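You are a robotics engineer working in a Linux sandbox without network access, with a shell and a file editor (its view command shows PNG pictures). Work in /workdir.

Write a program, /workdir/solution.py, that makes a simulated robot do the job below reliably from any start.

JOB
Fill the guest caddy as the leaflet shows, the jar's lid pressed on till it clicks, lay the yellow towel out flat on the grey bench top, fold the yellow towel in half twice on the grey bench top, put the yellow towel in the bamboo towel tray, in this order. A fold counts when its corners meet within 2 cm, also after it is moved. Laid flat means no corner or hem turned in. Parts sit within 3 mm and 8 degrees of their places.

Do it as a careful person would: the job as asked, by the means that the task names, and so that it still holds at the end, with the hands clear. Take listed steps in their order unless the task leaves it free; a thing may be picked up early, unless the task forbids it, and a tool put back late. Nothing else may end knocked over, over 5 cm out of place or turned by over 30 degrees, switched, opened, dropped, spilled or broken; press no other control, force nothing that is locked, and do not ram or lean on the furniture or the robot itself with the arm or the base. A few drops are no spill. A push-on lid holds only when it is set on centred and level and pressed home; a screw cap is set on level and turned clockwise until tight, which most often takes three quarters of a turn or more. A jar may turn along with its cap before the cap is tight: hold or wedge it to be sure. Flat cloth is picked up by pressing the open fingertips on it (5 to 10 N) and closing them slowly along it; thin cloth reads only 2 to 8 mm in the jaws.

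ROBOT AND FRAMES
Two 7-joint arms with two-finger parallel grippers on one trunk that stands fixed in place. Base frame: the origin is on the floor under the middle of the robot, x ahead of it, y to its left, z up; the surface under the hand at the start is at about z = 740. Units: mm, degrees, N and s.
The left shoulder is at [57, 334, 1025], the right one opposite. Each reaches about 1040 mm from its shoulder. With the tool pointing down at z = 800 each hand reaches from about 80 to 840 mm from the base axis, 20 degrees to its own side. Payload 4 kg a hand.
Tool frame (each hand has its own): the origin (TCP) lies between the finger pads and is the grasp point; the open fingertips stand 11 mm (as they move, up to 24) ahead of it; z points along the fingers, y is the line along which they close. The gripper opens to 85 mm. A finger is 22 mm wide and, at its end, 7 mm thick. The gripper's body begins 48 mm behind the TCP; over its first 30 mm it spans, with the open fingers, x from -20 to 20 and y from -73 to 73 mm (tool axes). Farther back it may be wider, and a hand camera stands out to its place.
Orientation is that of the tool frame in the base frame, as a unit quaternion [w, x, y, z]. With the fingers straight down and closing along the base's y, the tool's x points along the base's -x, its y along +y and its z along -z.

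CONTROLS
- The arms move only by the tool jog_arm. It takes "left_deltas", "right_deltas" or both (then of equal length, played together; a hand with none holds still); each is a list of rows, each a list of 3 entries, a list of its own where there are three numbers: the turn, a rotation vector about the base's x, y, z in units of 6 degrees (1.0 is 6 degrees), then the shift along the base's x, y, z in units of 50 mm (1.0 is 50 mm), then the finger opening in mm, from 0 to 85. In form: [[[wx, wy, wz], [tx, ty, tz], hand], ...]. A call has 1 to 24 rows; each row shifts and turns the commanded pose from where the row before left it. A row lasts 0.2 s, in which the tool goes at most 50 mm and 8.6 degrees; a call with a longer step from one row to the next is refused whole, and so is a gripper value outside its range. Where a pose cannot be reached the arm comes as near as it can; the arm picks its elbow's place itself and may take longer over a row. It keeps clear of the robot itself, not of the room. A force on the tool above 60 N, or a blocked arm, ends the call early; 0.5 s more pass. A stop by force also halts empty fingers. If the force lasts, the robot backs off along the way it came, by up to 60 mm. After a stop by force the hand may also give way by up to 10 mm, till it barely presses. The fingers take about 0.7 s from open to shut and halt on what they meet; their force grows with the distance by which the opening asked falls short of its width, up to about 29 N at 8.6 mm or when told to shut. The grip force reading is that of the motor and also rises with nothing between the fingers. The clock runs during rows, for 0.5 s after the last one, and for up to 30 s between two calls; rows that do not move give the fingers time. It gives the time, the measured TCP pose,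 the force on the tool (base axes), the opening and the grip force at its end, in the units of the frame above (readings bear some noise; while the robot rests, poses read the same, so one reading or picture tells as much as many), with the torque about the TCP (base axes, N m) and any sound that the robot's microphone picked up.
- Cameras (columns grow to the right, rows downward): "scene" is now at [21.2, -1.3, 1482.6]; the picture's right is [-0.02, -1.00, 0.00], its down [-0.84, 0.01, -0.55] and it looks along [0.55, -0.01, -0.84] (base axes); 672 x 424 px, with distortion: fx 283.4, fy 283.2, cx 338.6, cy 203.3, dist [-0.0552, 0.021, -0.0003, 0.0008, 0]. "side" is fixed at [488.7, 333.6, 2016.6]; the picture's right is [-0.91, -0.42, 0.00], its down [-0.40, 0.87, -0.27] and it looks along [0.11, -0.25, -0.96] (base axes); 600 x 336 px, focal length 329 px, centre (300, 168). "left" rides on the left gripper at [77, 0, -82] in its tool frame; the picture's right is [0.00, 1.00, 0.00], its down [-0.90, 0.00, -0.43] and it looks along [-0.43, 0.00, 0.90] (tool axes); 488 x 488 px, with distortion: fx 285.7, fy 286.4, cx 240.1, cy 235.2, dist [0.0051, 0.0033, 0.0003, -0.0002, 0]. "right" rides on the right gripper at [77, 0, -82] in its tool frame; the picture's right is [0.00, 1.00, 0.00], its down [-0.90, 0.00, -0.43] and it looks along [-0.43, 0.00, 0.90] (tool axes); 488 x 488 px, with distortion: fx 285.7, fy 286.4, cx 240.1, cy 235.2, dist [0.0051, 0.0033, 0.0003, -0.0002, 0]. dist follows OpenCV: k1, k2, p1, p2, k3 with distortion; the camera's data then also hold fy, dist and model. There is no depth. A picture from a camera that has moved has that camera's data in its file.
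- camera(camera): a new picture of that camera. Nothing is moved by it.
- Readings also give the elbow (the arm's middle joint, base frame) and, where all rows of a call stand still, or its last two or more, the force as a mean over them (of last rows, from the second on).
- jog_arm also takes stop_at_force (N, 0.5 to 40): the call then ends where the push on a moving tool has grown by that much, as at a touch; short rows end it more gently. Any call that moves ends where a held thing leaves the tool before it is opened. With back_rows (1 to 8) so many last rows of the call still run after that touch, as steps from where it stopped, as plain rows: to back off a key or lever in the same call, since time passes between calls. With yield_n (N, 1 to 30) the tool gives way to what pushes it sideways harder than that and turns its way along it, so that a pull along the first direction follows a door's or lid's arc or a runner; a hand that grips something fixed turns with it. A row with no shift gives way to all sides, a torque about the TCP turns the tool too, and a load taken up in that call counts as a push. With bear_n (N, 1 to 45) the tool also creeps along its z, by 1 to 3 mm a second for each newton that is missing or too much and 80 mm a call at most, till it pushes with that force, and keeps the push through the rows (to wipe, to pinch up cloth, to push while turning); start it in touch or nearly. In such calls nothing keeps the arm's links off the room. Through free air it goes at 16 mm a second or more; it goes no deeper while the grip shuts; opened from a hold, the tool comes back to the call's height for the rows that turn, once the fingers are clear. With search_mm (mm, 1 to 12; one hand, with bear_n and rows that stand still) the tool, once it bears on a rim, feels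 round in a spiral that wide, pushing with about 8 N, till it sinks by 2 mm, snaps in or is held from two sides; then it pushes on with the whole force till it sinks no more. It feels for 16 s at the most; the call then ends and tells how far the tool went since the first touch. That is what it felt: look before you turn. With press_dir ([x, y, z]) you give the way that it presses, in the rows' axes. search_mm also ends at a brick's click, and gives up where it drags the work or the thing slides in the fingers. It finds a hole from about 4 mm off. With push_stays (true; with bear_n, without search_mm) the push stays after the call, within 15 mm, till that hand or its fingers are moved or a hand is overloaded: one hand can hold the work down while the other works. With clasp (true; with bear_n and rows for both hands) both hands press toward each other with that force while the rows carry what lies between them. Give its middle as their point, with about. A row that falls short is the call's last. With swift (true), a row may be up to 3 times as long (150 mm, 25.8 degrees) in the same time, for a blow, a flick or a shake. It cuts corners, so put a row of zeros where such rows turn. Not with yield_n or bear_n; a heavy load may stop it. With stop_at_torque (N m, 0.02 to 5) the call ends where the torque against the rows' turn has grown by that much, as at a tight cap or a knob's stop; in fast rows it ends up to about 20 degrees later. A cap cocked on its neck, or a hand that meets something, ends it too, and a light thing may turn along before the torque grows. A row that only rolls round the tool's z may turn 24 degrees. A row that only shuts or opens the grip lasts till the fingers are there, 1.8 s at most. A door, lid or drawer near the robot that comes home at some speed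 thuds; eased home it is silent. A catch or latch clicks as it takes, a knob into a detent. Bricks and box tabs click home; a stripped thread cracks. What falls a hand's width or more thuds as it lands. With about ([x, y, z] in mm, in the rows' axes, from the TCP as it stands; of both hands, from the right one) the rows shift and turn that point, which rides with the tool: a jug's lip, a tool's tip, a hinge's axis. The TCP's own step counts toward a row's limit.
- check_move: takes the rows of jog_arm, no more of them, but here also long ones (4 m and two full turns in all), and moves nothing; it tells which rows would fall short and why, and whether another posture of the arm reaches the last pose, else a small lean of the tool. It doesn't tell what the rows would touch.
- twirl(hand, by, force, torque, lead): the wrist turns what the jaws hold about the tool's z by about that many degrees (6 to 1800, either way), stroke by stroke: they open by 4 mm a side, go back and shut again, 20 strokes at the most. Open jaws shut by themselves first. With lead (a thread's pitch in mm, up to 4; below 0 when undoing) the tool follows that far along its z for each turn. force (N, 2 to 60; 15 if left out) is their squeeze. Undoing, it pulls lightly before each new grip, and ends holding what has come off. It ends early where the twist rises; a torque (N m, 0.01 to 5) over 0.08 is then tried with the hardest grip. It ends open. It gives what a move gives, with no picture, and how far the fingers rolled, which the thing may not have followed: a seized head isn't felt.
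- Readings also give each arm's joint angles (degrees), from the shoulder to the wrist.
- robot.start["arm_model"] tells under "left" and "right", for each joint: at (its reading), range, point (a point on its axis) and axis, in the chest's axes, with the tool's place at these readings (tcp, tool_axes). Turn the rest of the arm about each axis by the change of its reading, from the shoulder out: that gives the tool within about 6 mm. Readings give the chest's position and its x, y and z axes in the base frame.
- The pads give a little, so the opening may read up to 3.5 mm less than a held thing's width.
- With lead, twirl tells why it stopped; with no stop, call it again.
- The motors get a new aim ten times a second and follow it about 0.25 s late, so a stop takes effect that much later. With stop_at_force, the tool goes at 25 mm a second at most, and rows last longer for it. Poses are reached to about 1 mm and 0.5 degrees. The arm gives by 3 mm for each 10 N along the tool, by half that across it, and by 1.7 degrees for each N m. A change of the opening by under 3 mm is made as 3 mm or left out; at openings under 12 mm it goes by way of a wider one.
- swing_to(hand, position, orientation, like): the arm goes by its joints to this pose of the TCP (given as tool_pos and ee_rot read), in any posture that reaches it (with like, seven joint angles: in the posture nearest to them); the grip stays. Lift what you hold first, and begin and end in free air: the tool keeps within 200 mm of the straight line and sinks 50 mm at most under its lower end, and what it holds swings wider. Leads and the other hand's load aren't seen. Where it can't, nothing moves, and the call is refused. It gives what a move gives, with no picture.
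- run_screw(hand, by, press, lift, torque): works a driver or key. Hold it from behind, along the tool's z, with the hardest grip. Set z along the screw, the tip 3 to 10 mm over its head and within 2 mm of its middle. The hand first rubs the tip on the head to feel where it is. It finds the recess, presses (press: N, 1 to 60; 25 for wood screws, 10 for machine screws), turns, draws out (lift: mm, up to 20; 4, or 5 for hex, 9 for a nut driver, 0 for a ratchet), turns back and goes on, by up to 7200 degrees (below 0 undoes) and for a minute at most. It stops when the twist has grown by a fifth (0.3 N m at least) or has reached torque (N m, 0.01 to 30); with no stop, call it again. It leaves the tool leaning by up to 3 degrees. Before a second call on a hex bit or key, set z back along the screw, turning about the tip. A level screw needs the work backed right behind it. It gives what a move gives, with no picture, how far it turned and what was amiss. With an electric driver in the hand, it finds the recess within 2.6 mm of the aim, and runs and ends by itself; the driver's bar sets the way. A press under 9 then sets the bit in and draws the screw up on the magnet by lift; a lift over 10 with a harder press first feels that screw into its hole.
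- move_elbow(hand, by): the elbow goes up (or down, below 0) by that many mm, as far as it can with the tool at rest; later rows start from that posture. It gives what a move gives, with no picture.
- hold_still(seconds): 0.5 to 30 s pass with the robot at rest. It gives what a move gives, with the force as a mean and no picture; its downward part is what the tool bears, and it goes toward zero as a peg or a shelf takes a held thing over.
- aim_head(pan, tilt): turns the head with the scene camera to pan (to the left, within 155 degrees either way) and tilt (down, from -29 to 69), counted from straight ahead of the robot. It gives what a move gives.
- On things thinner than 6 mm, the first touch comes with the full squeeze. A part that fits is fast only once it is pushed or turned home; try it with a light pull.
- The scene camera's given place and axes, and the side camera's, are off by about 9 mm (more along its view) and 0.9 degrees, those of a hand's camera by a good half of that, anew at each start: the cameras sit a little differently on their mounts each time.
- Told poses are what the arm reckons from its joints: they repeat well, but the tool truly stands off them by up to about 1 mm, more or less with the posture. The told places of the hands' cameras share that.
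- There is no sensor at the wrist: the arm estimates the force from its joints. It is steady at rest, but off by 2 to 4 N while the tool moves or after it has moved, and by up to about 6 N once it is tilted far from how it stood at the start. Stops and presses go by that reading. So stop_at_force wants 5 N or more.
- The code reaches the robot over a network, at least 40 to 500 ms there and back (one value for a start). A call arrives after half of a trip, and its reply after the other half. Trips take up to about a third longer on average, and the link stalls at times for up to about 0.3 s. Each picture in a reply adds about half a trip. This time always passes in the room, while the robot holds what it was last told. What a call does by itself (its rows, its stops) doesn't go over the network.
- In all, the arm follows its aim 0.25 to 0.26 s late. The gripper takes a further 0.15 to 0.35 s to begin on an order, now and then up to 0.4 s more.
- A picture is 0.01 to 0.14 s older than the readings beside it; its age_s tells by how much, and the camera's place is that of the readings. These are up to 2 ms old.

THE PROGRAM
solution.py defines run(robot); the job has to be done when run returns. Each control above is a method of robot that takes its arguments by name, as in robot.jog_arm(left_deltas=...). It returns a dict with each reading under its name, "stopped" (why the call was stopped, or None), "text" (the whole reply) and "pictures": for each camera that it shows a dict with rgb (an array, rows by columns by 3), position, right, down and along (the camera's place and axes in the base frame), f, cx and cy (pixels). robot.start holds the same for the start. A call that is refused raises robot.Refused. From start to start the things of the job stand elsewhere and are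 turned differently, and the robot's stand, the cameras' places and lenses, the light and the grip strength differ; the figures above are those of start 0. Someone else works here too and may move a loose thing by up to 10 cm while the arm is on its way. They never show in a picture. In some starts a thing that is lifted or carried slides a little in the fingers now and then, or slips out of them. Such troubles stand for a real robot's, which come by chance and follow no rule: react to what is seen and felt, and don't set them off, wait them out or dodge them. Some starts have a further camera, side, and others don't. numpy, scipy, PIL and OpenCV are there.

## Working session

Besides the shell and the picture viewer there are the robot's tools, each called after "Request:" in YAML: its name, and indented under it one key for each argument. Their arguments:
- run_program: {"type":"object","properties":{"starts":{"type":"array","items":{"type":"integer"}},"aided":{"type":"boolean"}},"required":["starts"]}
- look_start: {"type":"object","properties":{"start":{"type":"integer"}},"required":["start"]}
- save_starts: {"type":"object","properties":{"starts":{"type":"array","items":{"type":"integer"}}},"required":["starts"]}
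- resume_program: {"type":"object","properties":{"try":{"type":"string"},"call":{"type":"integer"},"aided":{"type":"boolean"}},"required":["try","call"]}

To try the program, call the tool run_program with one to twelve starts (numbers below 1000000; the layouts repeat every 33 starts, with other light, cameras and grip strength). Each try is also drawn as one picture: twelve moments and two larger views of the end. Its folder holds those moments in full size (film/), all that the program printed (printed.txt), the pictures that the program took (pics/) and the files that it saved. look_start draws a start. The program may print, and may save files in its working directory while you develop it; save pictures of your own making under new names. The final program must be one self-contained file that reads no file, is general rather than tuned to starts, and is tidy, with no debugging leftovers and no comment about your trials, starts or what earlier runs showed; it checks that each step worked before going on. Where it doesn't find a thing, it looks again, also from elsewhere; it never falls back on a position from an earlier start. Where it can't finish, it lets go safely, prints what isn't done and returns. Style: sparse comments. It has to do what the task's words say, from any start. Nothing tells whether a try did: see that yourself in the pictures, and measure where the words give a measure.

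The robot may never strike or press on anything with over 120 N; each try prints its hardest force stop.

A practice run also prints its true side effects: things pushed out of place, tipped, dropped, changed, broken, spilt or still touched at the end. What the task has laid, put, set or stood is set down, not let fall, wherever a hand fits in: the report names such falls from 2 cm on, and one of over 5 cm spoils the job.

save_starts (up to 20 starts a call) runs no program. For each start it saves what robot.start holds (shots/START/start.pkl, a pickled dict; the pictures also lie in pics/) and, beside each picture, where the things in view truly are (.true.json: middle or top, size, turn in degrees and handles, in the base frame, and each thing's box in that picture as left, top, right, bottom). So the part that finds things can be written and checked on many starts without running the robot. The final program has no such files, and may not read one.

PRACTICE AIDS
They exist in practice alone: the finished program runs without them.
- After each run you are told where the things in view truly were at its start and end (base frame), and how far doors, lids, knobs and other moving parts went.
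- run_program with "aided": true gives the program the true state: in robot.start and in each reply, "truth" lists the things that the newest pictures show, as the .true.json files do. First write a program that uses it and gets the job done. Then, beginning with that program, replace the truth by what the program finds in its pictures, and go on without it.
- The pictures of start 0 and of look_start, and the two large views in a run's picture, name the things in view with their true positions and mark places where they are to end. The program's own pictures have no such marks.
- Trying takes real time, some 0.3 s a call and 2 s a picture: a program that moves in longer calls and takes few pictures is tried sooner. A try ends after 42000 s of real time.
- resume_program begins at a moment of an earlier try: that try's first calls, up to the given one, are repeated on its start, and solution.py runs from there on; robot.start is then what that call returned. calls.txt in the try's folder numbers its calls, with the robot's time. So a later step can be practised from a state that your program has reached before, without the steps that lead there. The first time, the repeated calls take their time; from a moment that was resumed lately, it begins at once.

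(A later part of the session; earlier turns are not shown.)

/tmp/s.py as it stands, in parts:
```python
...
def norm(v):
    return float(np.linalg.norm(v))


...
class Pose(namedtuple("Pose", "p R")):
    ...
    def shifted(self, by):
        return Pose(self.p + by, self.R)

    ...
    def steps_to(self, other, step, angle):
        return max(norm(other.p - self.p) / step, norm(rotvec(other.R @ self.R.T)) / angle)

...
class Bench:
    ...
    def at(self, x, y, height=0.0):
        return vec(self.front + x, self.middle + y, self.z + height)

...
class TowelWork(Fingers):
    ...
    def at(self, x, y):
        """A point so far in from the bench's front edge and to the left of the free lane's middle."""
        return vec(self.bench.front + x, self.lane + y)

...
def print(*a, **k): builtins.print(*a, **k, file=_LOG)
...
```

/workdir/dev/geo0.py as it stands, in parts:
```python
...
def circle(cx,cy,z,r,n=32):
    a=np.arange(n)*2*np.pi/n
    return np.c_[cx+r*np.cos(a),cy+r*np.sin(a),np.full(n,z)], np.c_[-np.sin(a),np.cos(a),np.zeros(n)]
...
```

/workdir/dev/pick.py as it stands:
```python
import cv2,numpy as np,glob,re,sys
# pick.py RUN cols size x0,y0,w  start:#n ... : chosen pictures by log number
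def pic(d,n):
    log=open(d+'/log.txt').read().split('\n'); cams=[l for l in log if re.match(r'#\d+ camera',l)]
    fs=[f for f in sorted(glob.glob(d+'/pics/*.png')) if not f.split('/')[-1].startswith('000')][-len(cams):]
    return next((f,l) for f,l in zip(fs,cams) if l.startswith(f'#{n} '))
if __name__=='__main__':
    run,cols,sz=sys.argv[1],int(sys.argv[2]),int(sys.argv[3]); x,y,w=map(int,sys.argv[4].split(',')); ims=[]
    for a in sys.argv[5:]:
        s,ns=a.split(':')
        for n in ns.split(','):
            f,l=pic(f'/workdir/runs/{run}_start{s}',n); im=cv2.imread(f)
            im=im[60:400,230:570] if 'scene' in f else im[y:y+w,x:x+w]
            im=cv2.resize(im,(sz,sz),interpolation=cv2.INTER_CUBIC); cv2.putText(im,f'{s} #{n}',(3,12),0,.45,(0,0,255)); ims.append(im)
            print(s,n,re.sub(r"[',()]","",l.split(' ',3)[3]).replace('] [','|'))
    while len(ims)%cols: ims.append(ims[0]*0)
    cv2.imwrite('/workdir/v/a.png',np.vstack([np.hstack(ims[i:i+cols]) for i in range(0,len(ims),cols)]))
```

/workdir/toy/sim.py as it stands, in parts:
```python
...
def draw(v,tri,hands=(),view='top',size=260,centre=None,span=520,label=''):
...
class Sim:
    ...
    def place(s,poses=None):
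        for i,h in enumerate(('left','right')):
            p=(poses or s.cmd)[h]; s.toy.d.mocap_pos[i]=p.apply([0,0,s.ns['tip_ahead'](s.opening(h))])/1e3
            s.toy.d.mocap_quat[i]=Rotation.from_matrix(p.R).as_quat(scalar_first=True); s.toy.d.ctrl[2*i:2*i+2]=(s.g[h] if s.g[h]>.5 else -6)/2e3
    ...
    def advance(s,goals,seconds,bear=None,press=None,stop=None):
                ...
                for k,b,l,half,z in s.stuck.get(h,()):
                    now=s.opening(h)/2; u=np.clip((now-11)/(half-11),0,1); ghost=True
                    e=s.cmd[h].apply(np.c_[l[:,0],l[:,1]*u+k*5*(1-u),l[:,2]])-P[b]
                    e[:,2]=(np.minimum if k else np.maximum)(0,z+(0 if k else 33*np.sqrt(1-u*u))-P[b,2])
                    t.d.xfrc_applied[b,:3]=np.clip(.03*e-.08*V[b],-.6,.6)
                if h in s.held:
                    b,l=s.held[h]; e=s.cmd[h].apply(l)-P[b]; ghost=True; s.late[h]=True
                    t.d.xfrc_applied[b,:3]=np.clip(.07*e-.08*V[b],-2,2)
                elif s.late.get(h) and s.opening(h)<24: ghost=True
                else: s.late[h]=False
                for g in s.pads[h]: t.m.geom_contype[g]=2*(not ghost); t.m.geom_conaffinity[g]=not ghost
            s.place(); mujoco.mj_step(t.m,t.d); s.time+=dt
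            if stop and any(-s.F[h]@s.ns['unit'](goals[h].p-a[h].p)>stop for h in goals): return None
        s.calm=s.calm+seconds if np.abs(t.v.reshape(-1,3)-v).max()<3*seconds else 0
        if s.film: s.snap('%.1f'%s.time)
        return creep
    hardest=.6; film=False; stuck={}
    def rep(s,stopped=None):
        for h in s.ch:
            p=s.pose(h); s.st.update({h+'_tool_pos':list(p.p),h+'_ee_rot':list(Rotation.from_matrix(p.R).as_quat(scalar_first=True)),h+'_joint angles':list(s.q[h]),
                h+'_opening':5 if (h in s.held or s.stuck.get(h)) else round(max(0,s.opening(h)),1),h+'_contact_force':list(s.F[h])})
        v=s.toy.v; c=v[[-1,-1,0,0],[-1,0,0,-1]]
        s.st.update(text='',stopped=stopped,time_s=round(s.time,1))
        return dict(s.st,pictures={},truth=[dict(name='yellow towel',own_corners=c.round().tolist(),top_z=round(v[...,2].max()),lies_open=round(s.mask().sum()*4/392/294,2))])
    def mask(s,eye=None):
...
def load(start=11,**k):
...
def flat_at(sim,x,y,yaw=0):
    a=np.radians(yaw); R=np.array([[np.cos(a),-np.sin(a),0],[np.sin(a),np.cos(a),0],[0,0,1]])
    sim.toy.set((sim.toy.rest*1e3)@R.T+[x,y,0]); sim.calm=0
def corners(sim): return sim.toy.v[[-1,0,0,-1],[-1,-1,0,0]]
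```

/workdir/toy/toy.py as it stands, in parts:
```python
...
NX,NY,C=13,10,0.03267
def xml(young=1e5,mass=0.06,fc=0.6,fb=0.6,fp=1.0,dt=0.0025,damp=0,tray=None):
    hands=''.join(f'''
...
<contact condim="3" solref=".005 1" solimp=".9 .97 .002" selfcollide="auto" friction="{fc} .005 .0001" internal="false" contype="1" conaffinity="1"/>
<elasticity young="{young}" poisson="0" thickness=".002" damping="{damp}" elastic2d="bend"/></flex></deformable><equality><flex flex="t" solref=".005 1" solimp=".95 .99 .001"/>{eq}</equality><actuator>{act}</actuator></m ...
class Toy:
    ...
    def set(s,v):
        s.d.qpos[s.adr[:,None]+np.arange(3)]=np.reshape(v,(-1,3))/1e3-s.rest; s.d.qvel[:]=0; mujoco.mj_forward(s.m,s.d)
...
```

View /workdir/v/a.png

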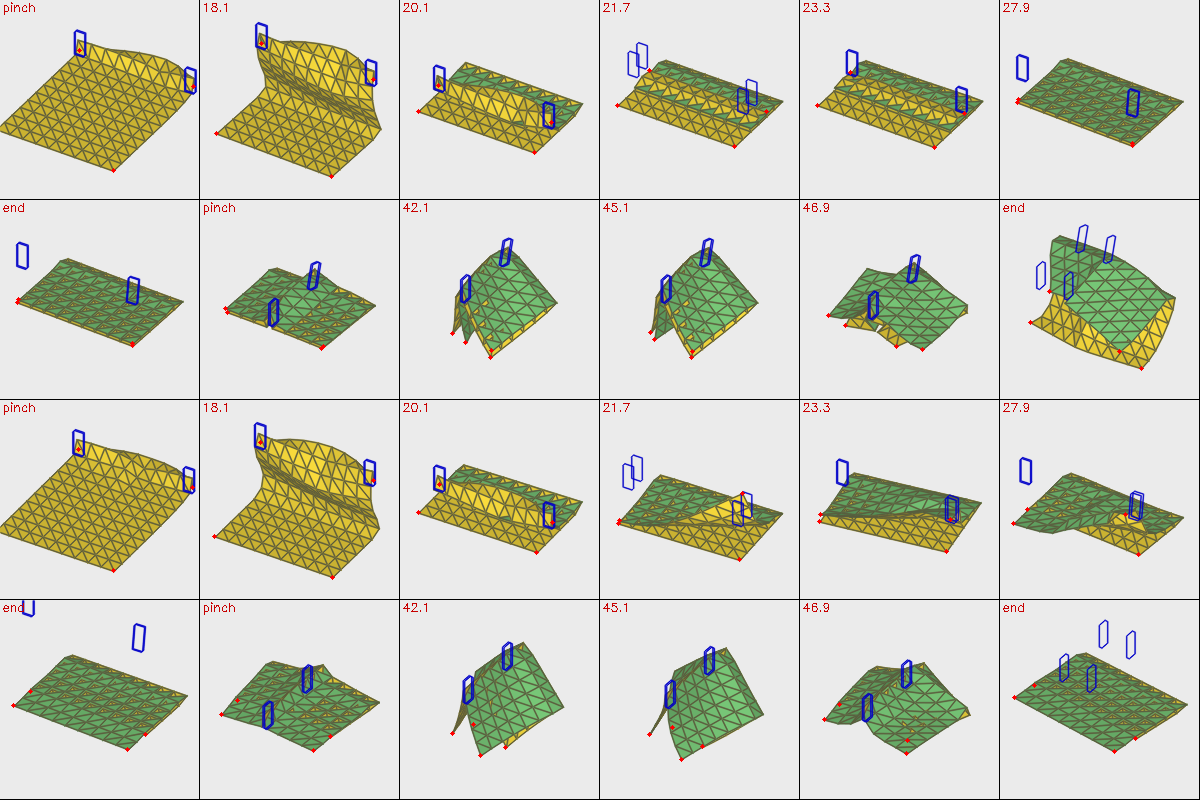

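```bash
cd /workdir/toy; cat > mini.py <<'E'
from sim import *
from multiprocessing import Pool
np.set_printoptions(precision=0,suppress=True,linewidth=200,legacy='1.25')
class M:
    """spot = (x,y,height,along,tilt); tilt>0 leans the wrist toward along"""
    def __init__(s,young=2.5e5,tray=None,**k):
        s.sim,_,s.ns=load(young=young,**k); s.toy=s.sim.toy; s.at={}
    def pose(s,sp):
        x,y,h,a,t=(*sp,0)[:5]; n=s.ns; R=n['turn'](n['toward'](a+90),t)@n['facing'](a+90)
        return n['Pose'](np.array([x,y,740+h])-24*R[:,2],R)
    def go(s,step=25,g=None,**spots):
        S=s.sim; goals={dict(L='left',R='right')[k]:s.pose(v) for k,v in spots.items()}; s.at.update(spots)
        for h in goals:
            if g is not None: S.aim[h]=g
        n=max(S.cmd[h].steps_to(p,step,8) for h,p in goals.items()); S.advance(goals,max(.2*n,.05))
    def put(s,g,**spots):
        S=s.sim
        for k,v in spots.items():
            h=dict(L='left',R='right')[k]; S.cmd[h]=s.pose((v[0],v[1],v[2]+40,*v[3:])); S.g[h]=S.aim[h]=g
            for j in 'ab': s.toy.d.joint(h+j).qpos=g/2e3
        S.place(); S.calm=0; s.go(**spots)
    def pinch(s,g=52,follow=1,**spots):
        s.put(g,**spots); S=s.sim; H={dict(L='left',R='right')[k]:v for k,v in spots.items()}
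        for u in np.linspace(0,1,7)[1:].tolist()+[1]:
            for h in H: S.aim[h]=g*(1-u)
            S.advance({h:s.pose(v).shifted(u*follow*(g/2-4)*s.ns['toward'](v[3])) for h,v in H.items()},.15,1e-9,np.array([0,0,-1.]))
        for k,v in spots.items(): s.at[k]=(*(np.array(v[:2])+follow*(g/2-4)*s.ns['flat'](v[3])),*v[2:])
    def away(s,*ks,up=80):
        s.go(30,**{k:(*s.at[k][:2],s.at[k][2]+up,*s.at[k][3:]) for k in ks or s.at}); s.wait(.6)
    def wait(s,t): s.sim.calm=0; s.sim.advance({},t)
    def snap(s,l=''): s.sim.snap(l)
    def flat(s,x,y,yaw=0): flat_at(s.sim,x,y,yaw)
    @property
    def c(s): return corners(s.sim)
    @property
    def spread(s): c=s.c[:,:2]; return np.linalg.norm(c[:,None]-c,axis=2).max()
def section(v,pads,axis,centre,span,size=(240,150),label='',along=None):
    """mesh lines that run along the viewing plane's horizontal axis"""
    W,H=size; im=np.full((H,W,3),245,np.uint8); k=W/span; sg=1 if axis==0 else -1
    px=lambda p:(np.stack([sg*(p[...,axis]-centre)*k+W/2,H-12-(p[...,2]-740)*k],-1)*16).astype(np.int32)
    im[H-12:]=200; along=axis if along is None else along
    lines=[v[:,j] for j in (0,4,9)] if along==0 else [v[i] for i in (0,3,6,9,12)]
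    for l,c in zip(lines,((0,0,220),(0,150,0),(220,0,0)) if along==0 else ((0,0,220),(150,150,255),(0,150,0),(255,190,150),(220,0,0))):
        cv2.polylines(im,[px(l)],False,c,1,cv2.LINE_AA,4)
        for e in (0,-1): cv2.circle(im,tuple(px(l[e]).tolist()),32,c,-1,cv2.LINE_AA,4)
    for p in pads: cv2.polylines(im,[cv2.convexHull(px(p))],True,(120,120,120),1,cv2.LINE_AA,4)
    cv2.putText(im,label,(2,11),0,.38,(0,0,0)); im[-1]=im[:,-1]=0; return im
def grid(rows,path='/workdir/v/a.png'):
    n=max(sum(i.shape[1] for i in r) for r in rows); out=[]
    for r in rows:
        h=max(i.shape[0] for i in r); im=np.hstack([np.pad(i,((0,h-i.shape[0]),(0,0),(0,0))) for i in r]); out.append(np.pad(im,((0,0),(0,n-im.shape[1]),(0,0))))
    cv2.imwrite(path,np.vstack(out))
def par(f,args):
    with Pool(2) as p: return p.starmap(f,args,1)
E
cat > e3.py <<'E'
from mini import *
def run(name,young):
    m=M(young); m.flat(480,-170); y=lambda s:-170+s*136
    def go(x,h,t=0,step=25,g=None): m.go(step,g,L=(x,y(1),h,180,t),R=(x,y(-1),h,180,t))
    m.pinch(L=(645,y(1),3,180),R=(645,y(-1),3,180))
    go(500,200,0,35); go(300,420,0,35); go(275,395); m.wait(1); go(310,335); 
    t=dict(tilt=45,tiltb=45,out=-45).get(name,0)
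    if name in('old',): go(610,60); m.snap(name); go(665,14); m.wait(.4); m.snap(); go(687,14,0,4,52)
    if name=='sym': go(610,60); m.snap(name); go(665,14); m.wait(.4); m.snap(); go(665.1,14,0,.03,52)
    if name=='back': go(600,75); go(700,50); m.snap(name); go(700,25,0,10); go(685,10,0,6); m.snap(); go(660,6,0,5,60)
    if name=='tilt': go(600,75,t); go(680,30,t); m.snap(name); go(680,16,t,10); m.snap(); go(670,22,t,3,40); go(630,50,t)
    m.snap(); m.away(); m.snap(); print(name,young,m.c[[0,3]].tolist().__repr__()[:0],(m.c[[0,3],0]-m.c[[1,2],0]),m.toy.v[-1,4,0]-m.toy.v[0,4,0],m.c[:,2])
    return [section(v,p,0,660,220,(200,110),l) for l,v,p in m.sim.shots]
r=par(run,[(n,y) for n in('old','sym','back','tilt') for y in(2e5,4e5)])
grid([r[i]+r[i+1][1:] for i in range(0,8,2)])
E
time OMP_NUM_THREADS=1 timeout 550 python3 e3.py
```

```text
old 200000.0  [392. 392.] 391.9248567406774 [743. 743. 743. 743.]
sym 400000.0  [392. 392.] 391.9146392346617 [743. 743. 743. 743.]
back 400000.0  [392. 392.] 391.94178826567685 [743. 743. 743. 743.]
tilt 200000.0  [392. 392.] 391.6917612774001 [743. 743. 743. 743.]
old 400000.0  [392. 392.] 391.9147532603842 [743. 743. 743. 743.]
sym 200000.0  [392. 392.] 391.9248953013107 [743. 743. 743. 743.]
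back 200000.0  [392. 392.] 392.0015959046578 [743. 743. 743. 743.]
tilt 400000.0  [392. 392.] 391.66915776899197 [743. 743. 743. 743.]
real	0m35.625s
user	1m8.370s
sys	0m0.241s
```

View /workdir/v/a.png

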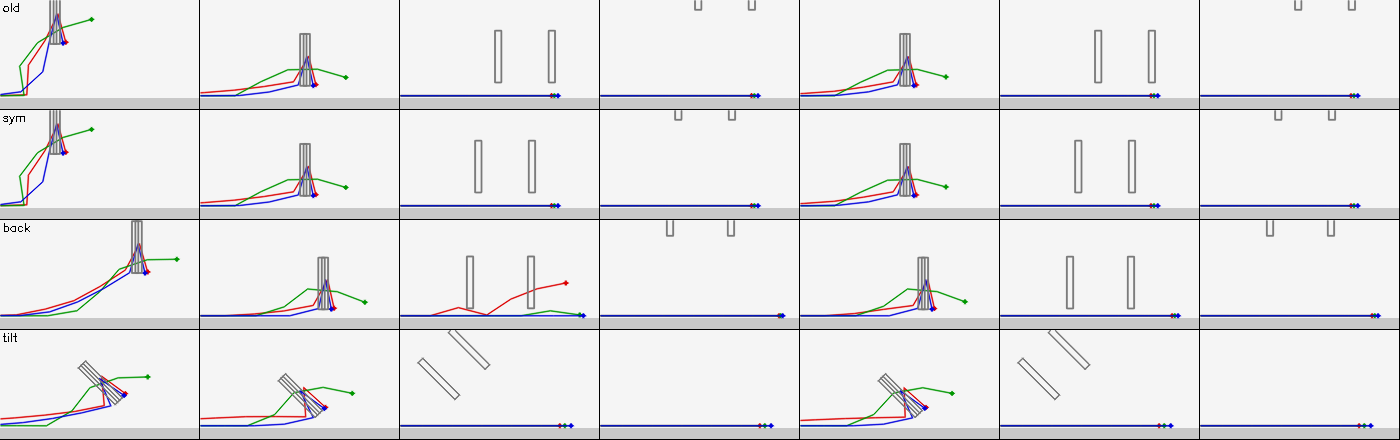

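```bash
cd /workdir/toy; cat > e4.py <<'E'
from mini import *
def run(young):
    m=M(young); m.flat(480,-170); y=lambda s:-170+s*136
    def go(x,h,t=0,step=25,g=None,d=0): m.go(step,g,L=(x,y(1)+d,h,180,t),R=(x,y(-1)-d,h,180,t))
    m.pinch(L=(645,y(1),3,180),R=(645,y(-1),3,180))
    go(500,200,0,35); go(300,420,0,35); go(275,395); m.wait(1); go(310,335); 
    go(610,60); m.snap(str(young)); go(665,14); m.wait(.4); m.snap(); go(687,14,0,4,52); m.away(); m.snap(); print(young,'lay',(m.c[[0,3],0]-m.c[[1,2],0]))
    m.flat(480,-170); m.pinch(L=(645,y(1),3,180),R=(645,y(-1),3,180)); run=645-22-284-63
    for i,(t,l) in enumerate(((0.04, 0.08), (0.38, 0.37), (0.6, 0.37), (0.92, 0.1), (1, 0))):
        go(284+63+(1-t)*run,22+l*(run+30))
        if i==2: m.snap()
    m.wait(.5); m.snap(); go(347.1,22,0,.1,30); go(342,57); m.wait(.5); m.snap(); print(young,'fold',m.c[[0,3]]-m.c[[1,2]])
    return [section(v,p,0,*((660,220) if i<3 else (430,330)),(200,110),l) for i,(l,v,p) in enumerate(m.sim.shots)]
grid(par(run,[(y,) for y in(1e4,3e4,6e4,1.2e5)]))
E
time OMP_NUM_THREADS=1 timeout 550 python3 e4.py
```

```text
10000.0 lay [265. 348.]
10000.0 fold [[ 95.  -9.  61.]
 [102.   7.  33.]]
60000.0 lay [378. 358.]
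60000.0 fold [[123.  -7.  12.]
 [106.   7.  45.]]
real	0m31.332s
user	0m59.873s
sys	0m0.179s
```

View /workdir/v/a.png

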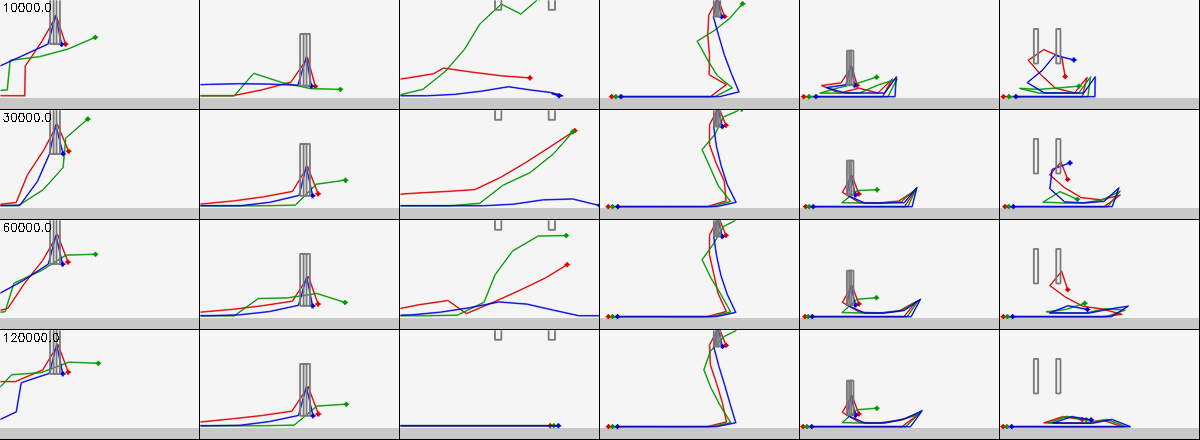

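```bash
cd /workdir/dev; python3 pick.py 032 4 330 60,40,380 13:69,86,102 16:81 17:65 20:68,82 25:90
```

```text
13 69 [[302 4 743|283 -295 744|661 -305 743|658 -37 743]] 0.92 769.0
13 86 [[271 -20 743|297 -307 743|664 -311 743|666 -12 743]] 0.99 760.0
13 102 [[285 -14 743|286 -311 745|681 -299 743|625 -18 743]] 0.95 769.0
16 81 [[679 -106 743|679 -404 743|321 -400 743|348 -109 743]] 0.91 762.0
17 65 [[667 -132 743|603 -411 743|303 -418 748|306 -123 743]] 0.9 767.0
20 68 [[647 -2 743|666 -298 743|285 -323 743|341 -35 743]] 0.92 770.0
20 82 [[632 -31 743|625 -318 743|286 -324 743|346 -48 743]] 0.9 774.0
25 90 [[592 88 743|630 -207 743|275 -242 743|318 35 748]] 0.87 762.0
```

View /workdir/v/a.png

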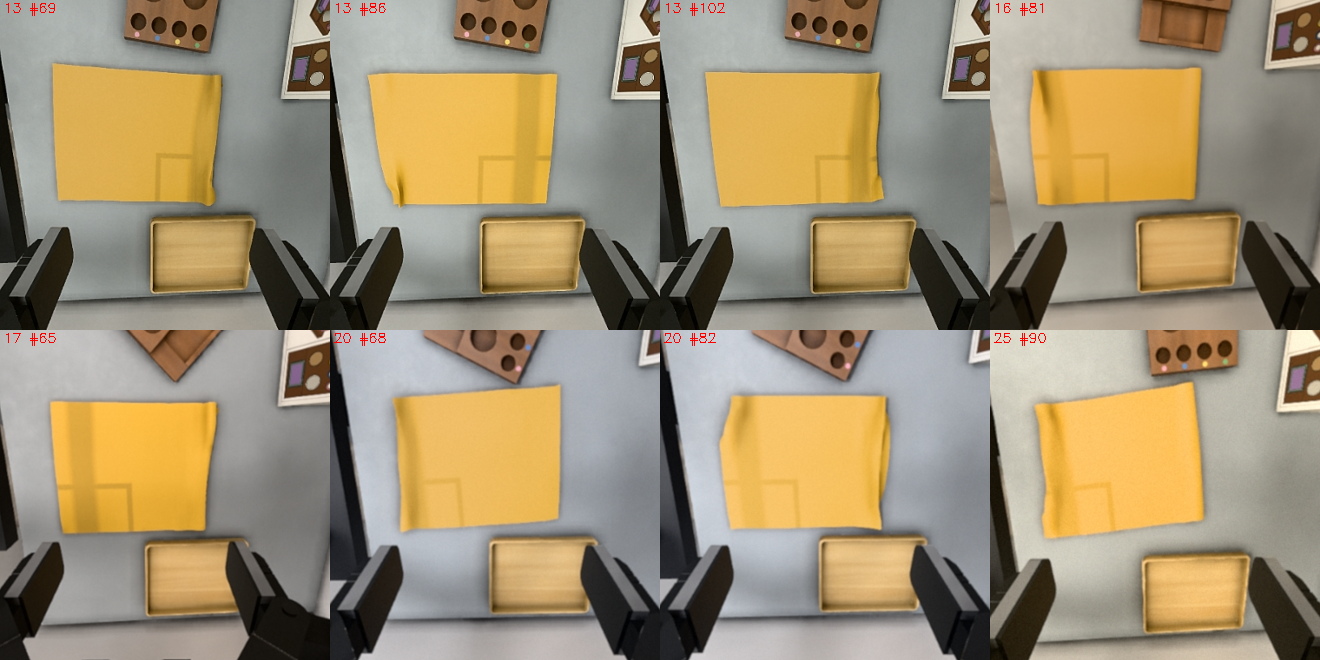

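```bash
cd /workdir/toy; sed -i 's/elif s.late.get(h) and s.opening(h)<24: ghost=True/elif s.late.get(h) and not s.solid: ghost=True/; s/    hardest=.6;/    solid=False; hardest=.6;/' sim.py
cat >> mini.py <<'E'
def halved(m,x0=284,y0=-170,axis=0,off=(0,0)):
    """fold 1, ideal; axis 0: far half onto the near half"""
    m.flat(0,0); v=m.toy.v.copy()
    if axis==0:
        top=np.arange(13)>6; v[top,:,0]*=-1; v[top,:,2]=749; v[7,:,2]=755; v[top,:,0]+=2.5+off[0]; v[top,:,1]+=off[1]*np.linspace(1/6,1,6)[:,None]; v+=[x0+196,y0,0]
    else:
        top=np.arange(10)>4; v[:,top,1]*=-1; v[:,top,2]=749; v[:,5,2]=774; v[:,5,1]-=8; v[:,6:,1]+=4; v+=[x0+196,y0,0]
    m.toy.set(v); m.wait(.8)
def tiles(m,axis,centre,span,size=(170,130),along=None): return [section(v,p,axis,centre,span,size,l,along) for l,v,p in m.sim.shots]
def top(m,span=330,size=130): return [draw(m.toy.v,m.toy.tri,(),'top',size,span=span)]
E
cat > e5.py <<'E'
from mini import *
def run(name,young):
    m=M(young); halved(m); c=m.c; yl,yr=c[1,1],c[2,1]; xn=c[1,0]+15; xf=xn+157
    def go(y,h,t=0,step=25,g=None): m.go(step,g,L=(xn,y,h,-90,t),R=(xf,y,h,-90,t))
    m.pinch(64,L=(xn,yl-28,8,-90),R=(xf,yl-28,8,-90)); y=m.at['L'][1]; m.snap(name+' %.1f'%(young/1e5))
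    if name=='plain':
        for t,l in ((0.04,0.08),(0.38,0.37),(0.6,0.37),(0.92,0.1)):
            go(y+t*(yr+69-y),30+l*210)
            if t in(.38,.92): m.snap()
    if name=='hang':
        go(y-30,90); go(yr+90,230); go(yr+10,275); m.wait(1); m.snap(); go(yr+25,240,0,15); go(yr+85,200,0,15); go(yr+135,130,0,15); m.snap(); go(yr+115,105,0,15); go(yr+80,55,0,15)
    if name=='high':
        go(y-30,90); go(yr+100,200); go(yr+60,235); m.wait(1); m.snap(); go(yr+100,180,0,15); go(yr+130,130,0,15); m.snap(); go(yr+115,105,0,15); go(yr+80,55,0,15)
    yr=m.c[2,1]; print(name,young,'static',m.c[3]-m.c[2],yr)
    go(yr+69,32,0,15); m.wait(.4); m.snap(); go(yr+69.1,32,0,.1,30); m.away(); m.snap(); c=m.c; print(name,young,'spread %.0f'%m.spread,(c-c[2])[:,:2].round().tolist())
    return tiles(m,1,-200,380,(190,150))+top(m,330,150)
grid(par(run,[(n,y) for n in('plain','hang','high') for y in(1.2e5,2.5e5)]))
E
time OMP_NUM_THREADS=1 timeout 550 python3 e5.py
```

```text
real	0m42.872s
user	1m18.752s
sys	0m0.278s
```

View /workdir/v/a.png

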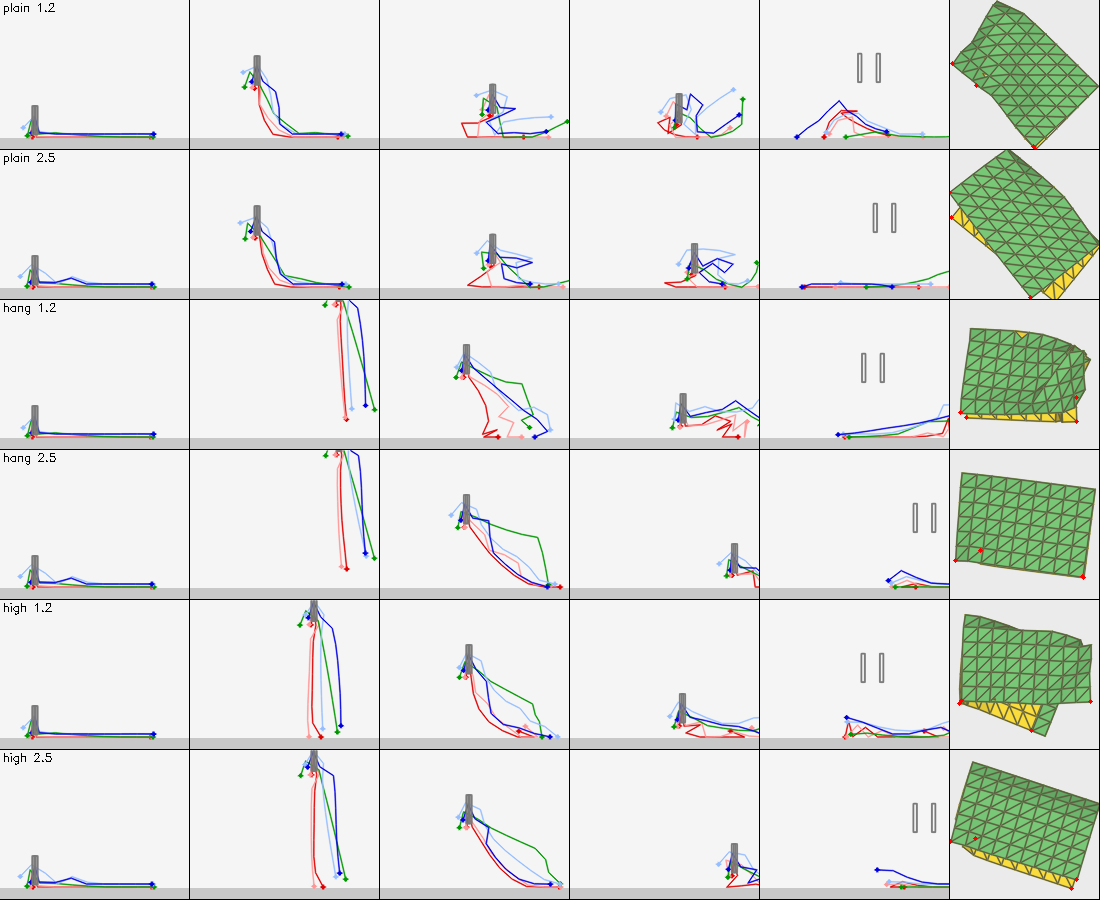

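```bash
cd /workdir/toy; sed -i 's/<flex flex="t" solref=".005 1" solimp=".95 .99 .001"/<flex flex="t" solref="{soft} 1" solimp=".9 .95 .001"/; s/def xml(young/def xml(soft=0.02,young/' toy.py; sed -i 's/^from multiprocessing import Pool/from multiprocessing import Pool\nimport functools; print=functools.partial(print,flush=True)/' mini.py
cat > e6.py <<'E'
from mini import *
def run(soft,young):
    m=M(young,soft=soft); m.flat(480,-170); y=lambda s:-170+s*136
    def go(x,h): m.go(35,L=(x,y(1),h,180),R=(x,y(-1),h,180))
    m.pinch(L=(645,y(1),3,180),R=(645,y(-1),3,180)); go(500,200); go(300,420); go(275,395); m.wait(1.5); print(soft,young,'hang',m.toy.v[...,2].max(),m.c[:,2])
    halved(m); c=m.c; yl,yr=c[1,1],c[2,1]; xn=c[1,0]+15; xf=xn+157
    def go(y,h,t=0,step=25,g=None): m.go(step,g,L=(xn,y,h,-90,t),R=(xf,y,h,-90,t))
    m.pinch(64,L=(xn,yl-28,8,-90),R=(xf,yl-28,8,-90)); y=m.at['L'][1]; m.snap('%s %.1f'%(soft,young/1e5))
    for t,l in ((0.04,0.08),(0.38,0.37),(0.6,0.37),(0.92,0.1)):
        go(y+t*(yr+69-y),30+l*210)
        if t in(.38,.92): m.snap()
    go(yr+69,32,0,15); m.wait(.4); m.snap(); go(yr+69.1,32,0,.1,30); m.away(); m.snap(); c=m.c; print(soft,young,'spread %.0f'%m.spread,(c-c[2])[:,:2].round().tolist())
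    return tiles(m,1,-200,380,(190,110))+top(m,330,110)
grid(par(run,[(n,y) for n in(.015,.025,.04) for y in(6e4,2e5)]))
E
time OMP_NUM_THREADS=1 timeout 550 python3 e6.py
```

```text
0.015 60000.0 hang 1166.0015963724588 [1134.  795.  789. 1135.]
0.015 200000.0 hang 1165.8812041392791 [1134.  795.  789. 1135.]
0.015 60000.0 spread 261 [[-227.0, -84.0], [28.0, -30.0], [0.0, 0.0], [-37.0, -135.0]]
0.015 200000.0 spread 348 [[150.0, 314.0], [26.0, 293.0], [0.0, 0.0], [141.0, 27.0]]
0.025 60000.0 hang 1166.0579201366593 [1134.  781.  768. 1135.]
0.025 200000.0 hang 1165.925446400685 [1135.  781.  768. 1135.]
0.025 60000.0 spread 461 [[-376.0, 267.0], [-25.0, 96.0], [0.0, 0.0], [-333.0, 2.0]]
0.025 200000.0 spread 286 [[-52.0, 281.0], [71.0, 211.0], [0.0, 0.0], [-136.0, 16.0]]
0.04 60000.0 hang 1166.277219869059 [1135.  748.  743. 1135.]
0.04 200000.0 hang 1166.0063145091551 [1135.  749.  743. 1135.]
0.04 60000.0 spread 323 [[188.0, 262.0], [78.0, 184.0], [0.0, 0.0], [246.0, -11.0]]
0.04 200000.0 spread 398 [[285.0, 277.0], [99.0, 267.0], [0.0, 0.0], [267.0, -12.0]]
real	0m34.107s
user	1m4.512s
sys	0m0.225s
```

View /workdir/v/a.png

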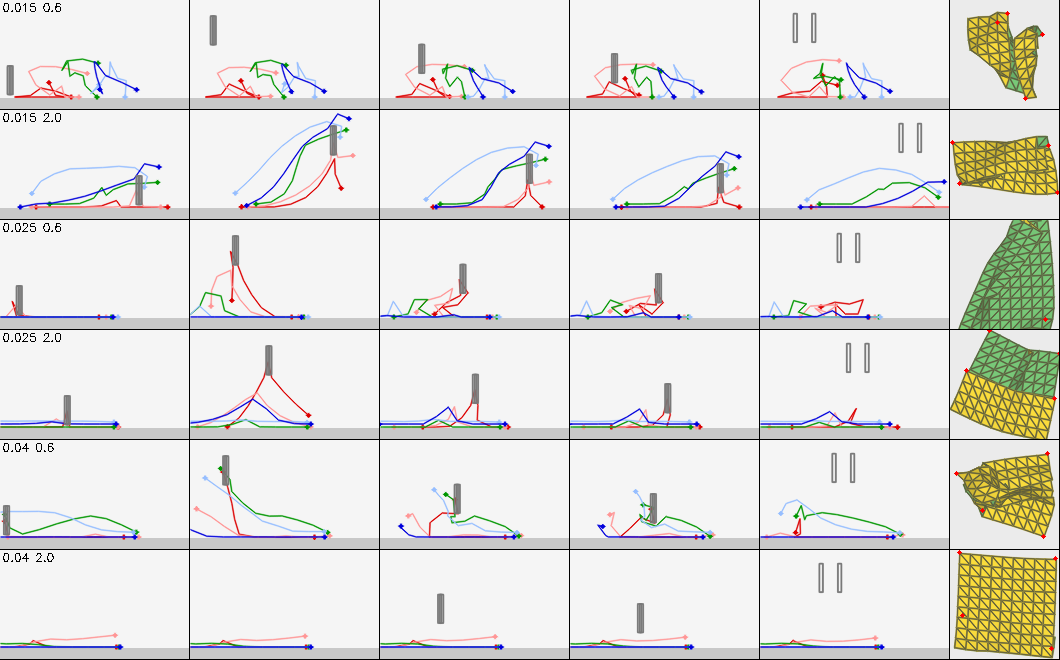

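```bash
cd /workdir/toy; sed -i 's/^    halved(m); c=m.c/    m=M(young,soft=soft); halved(m); c=m.c/; s/for n in(.015,.025,.04) for y in(6e4,2e5)/for n in(.009,.014) for y in(2e4,7e4,2e5)/' e6.py; time OMP_NUM_THREADS=1 timeout 550 python3 e6.py
```

```text
0.009 20000.0 hang 1165.998563540169 [1134.  801.  798. 1134.]
0.009 70000.0 hang 1165.9498214586051 [1134.  801.  798. 1134.]
0.009 20000.0 spread 104 [[26.0, 11.0], [1.0, 80.0], [0.0, 0.0], [22.0, -22.0]]
0.009 70000.0 spread 135 [[18.0, 61.0], [-8.0, 103.0], [0.0, 0.0], [21.0, -29.0]]
0.009 200000.0 hang 1165.9791769172841 [1134.  801.  798. 1134.]
0.014 20000.0 hang 1166.0691581171347 [1134.  797.  791. 1135.]
0.009 200000.0 spread 111 [[52.0, -49.0], [-15.0, 40.0], [0.0, 0.0], [21.0, -25.0]]
0.014 20000.0 spread 85 [[21.0, 5.0], [3.0, 57.0], [0.0, 0.0], [17.0, -26.0]]
0.014 200000.0 hang 1165.8863298111582 [1134.  796.  791. 1134.]
0.014 70000.0 hang 1165.9838842803285 [1134.  796.  791. 1135.]
0.014 200000.0 spread 67 [[33.0, -51.0], [-7.0, 3.0], [0.0, 0.0], [9.0, -22.0]]
0.014 70000.0 spread 88 [[21.0, 7.0], [-1.0, 62.0], [0.0, 0.0], [15.0, -25.0]]
real	0m44.944s
user	1m26.066s
sys	0m0.234s
```

View /workdir/v/a.png

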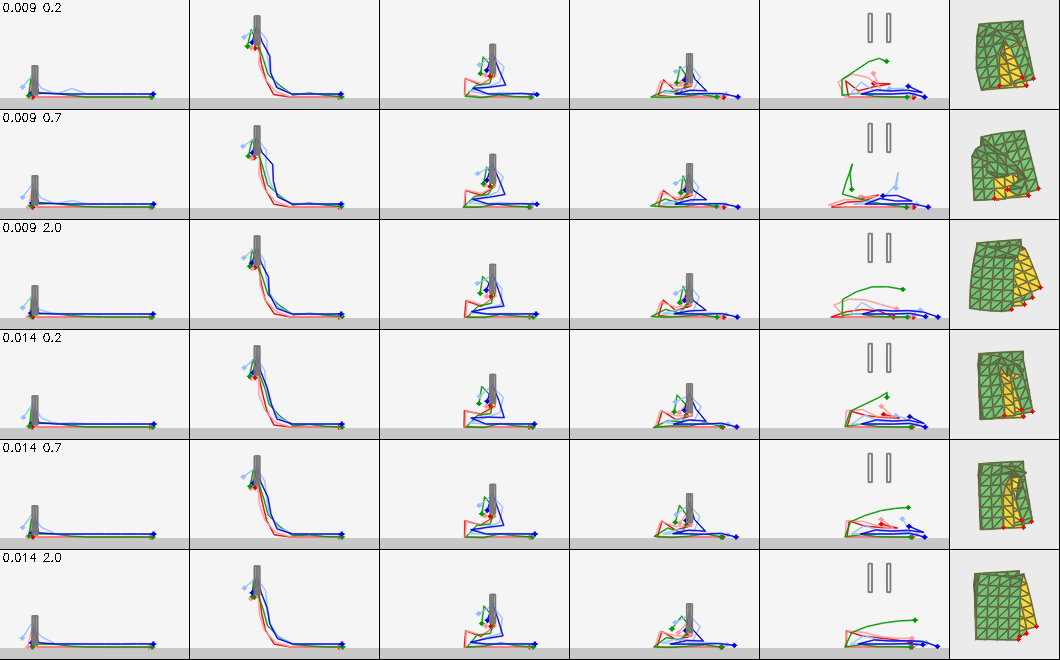

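```bash
cd /workdir/toy; sed -i 's/soft=0.02,/soft=0.014,/' toy.py; cat > e7.py <<'E'
from mini import *
def run(name,young):
    m=M(young); m.flat(480,-170); y=lambda s:-170+s*136
    def go(x,h,t=0,step=25,g=None): m.go(step,g,L=(x,y(1),h,0,t),R=(x,y(-1),h,0,t))
    m.pinch(56,0,L=(484,y(1),3,0),R=(484,y(-1),3,0)); t=40*('t' in name)
    go(480,120); go(300,230); m.wait(1); m.snap('%s %.1f'%(name,young/1e5))
    if 'g' in name: go(300,195); go(380,165,t*.3,20); m.snap(); go(470,90,t*.7,20)
    else: go(300,195); go(320,165,0,20); m.snap(); go(420,70,t*.7,20)
    m.snap(); go(500,14,t,20); m.wait(.3); m.snap(); go(500.1,14,t,.1,40); m.away(); m.snap(); c=m.c
    print(name,young,(c[0]-c[1]),(c[3]-c[2]),m.toy.v[...,2].max())
    return tiles(m,0,400,380,(210,125))
grid(par(run,[(n,y) for n in('p','g','gt') for y in(6e4,2e5)]))
E
time OMP_NUM_THREADS=1 timeout 550 python3 e7.py
```

```text
p 200000.0 [ 1. -2. -6.] [ 2. -3. -6.] 755.1947695283801
p 60000.0 [ 5. -5. -6.] [15. -6. -6.] 772.7071392598634
g 60000.0 [ 1. -8. -6.] [ 37. -14.  -0.] 781.0827120155018
g 200000.0 [31. -1. -0.] [31.  2. -0.] 774.7753740573654
gt 200000.0 [19. -0. -4.] [19.  2. -3.] 774.353533169825
gt 60000.0 [ 1.  4. -6.] [-1.  2. -6.] 755.3241436578123
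real	0m28.545s
user	0m54.617s
sys	0m0.208s
```

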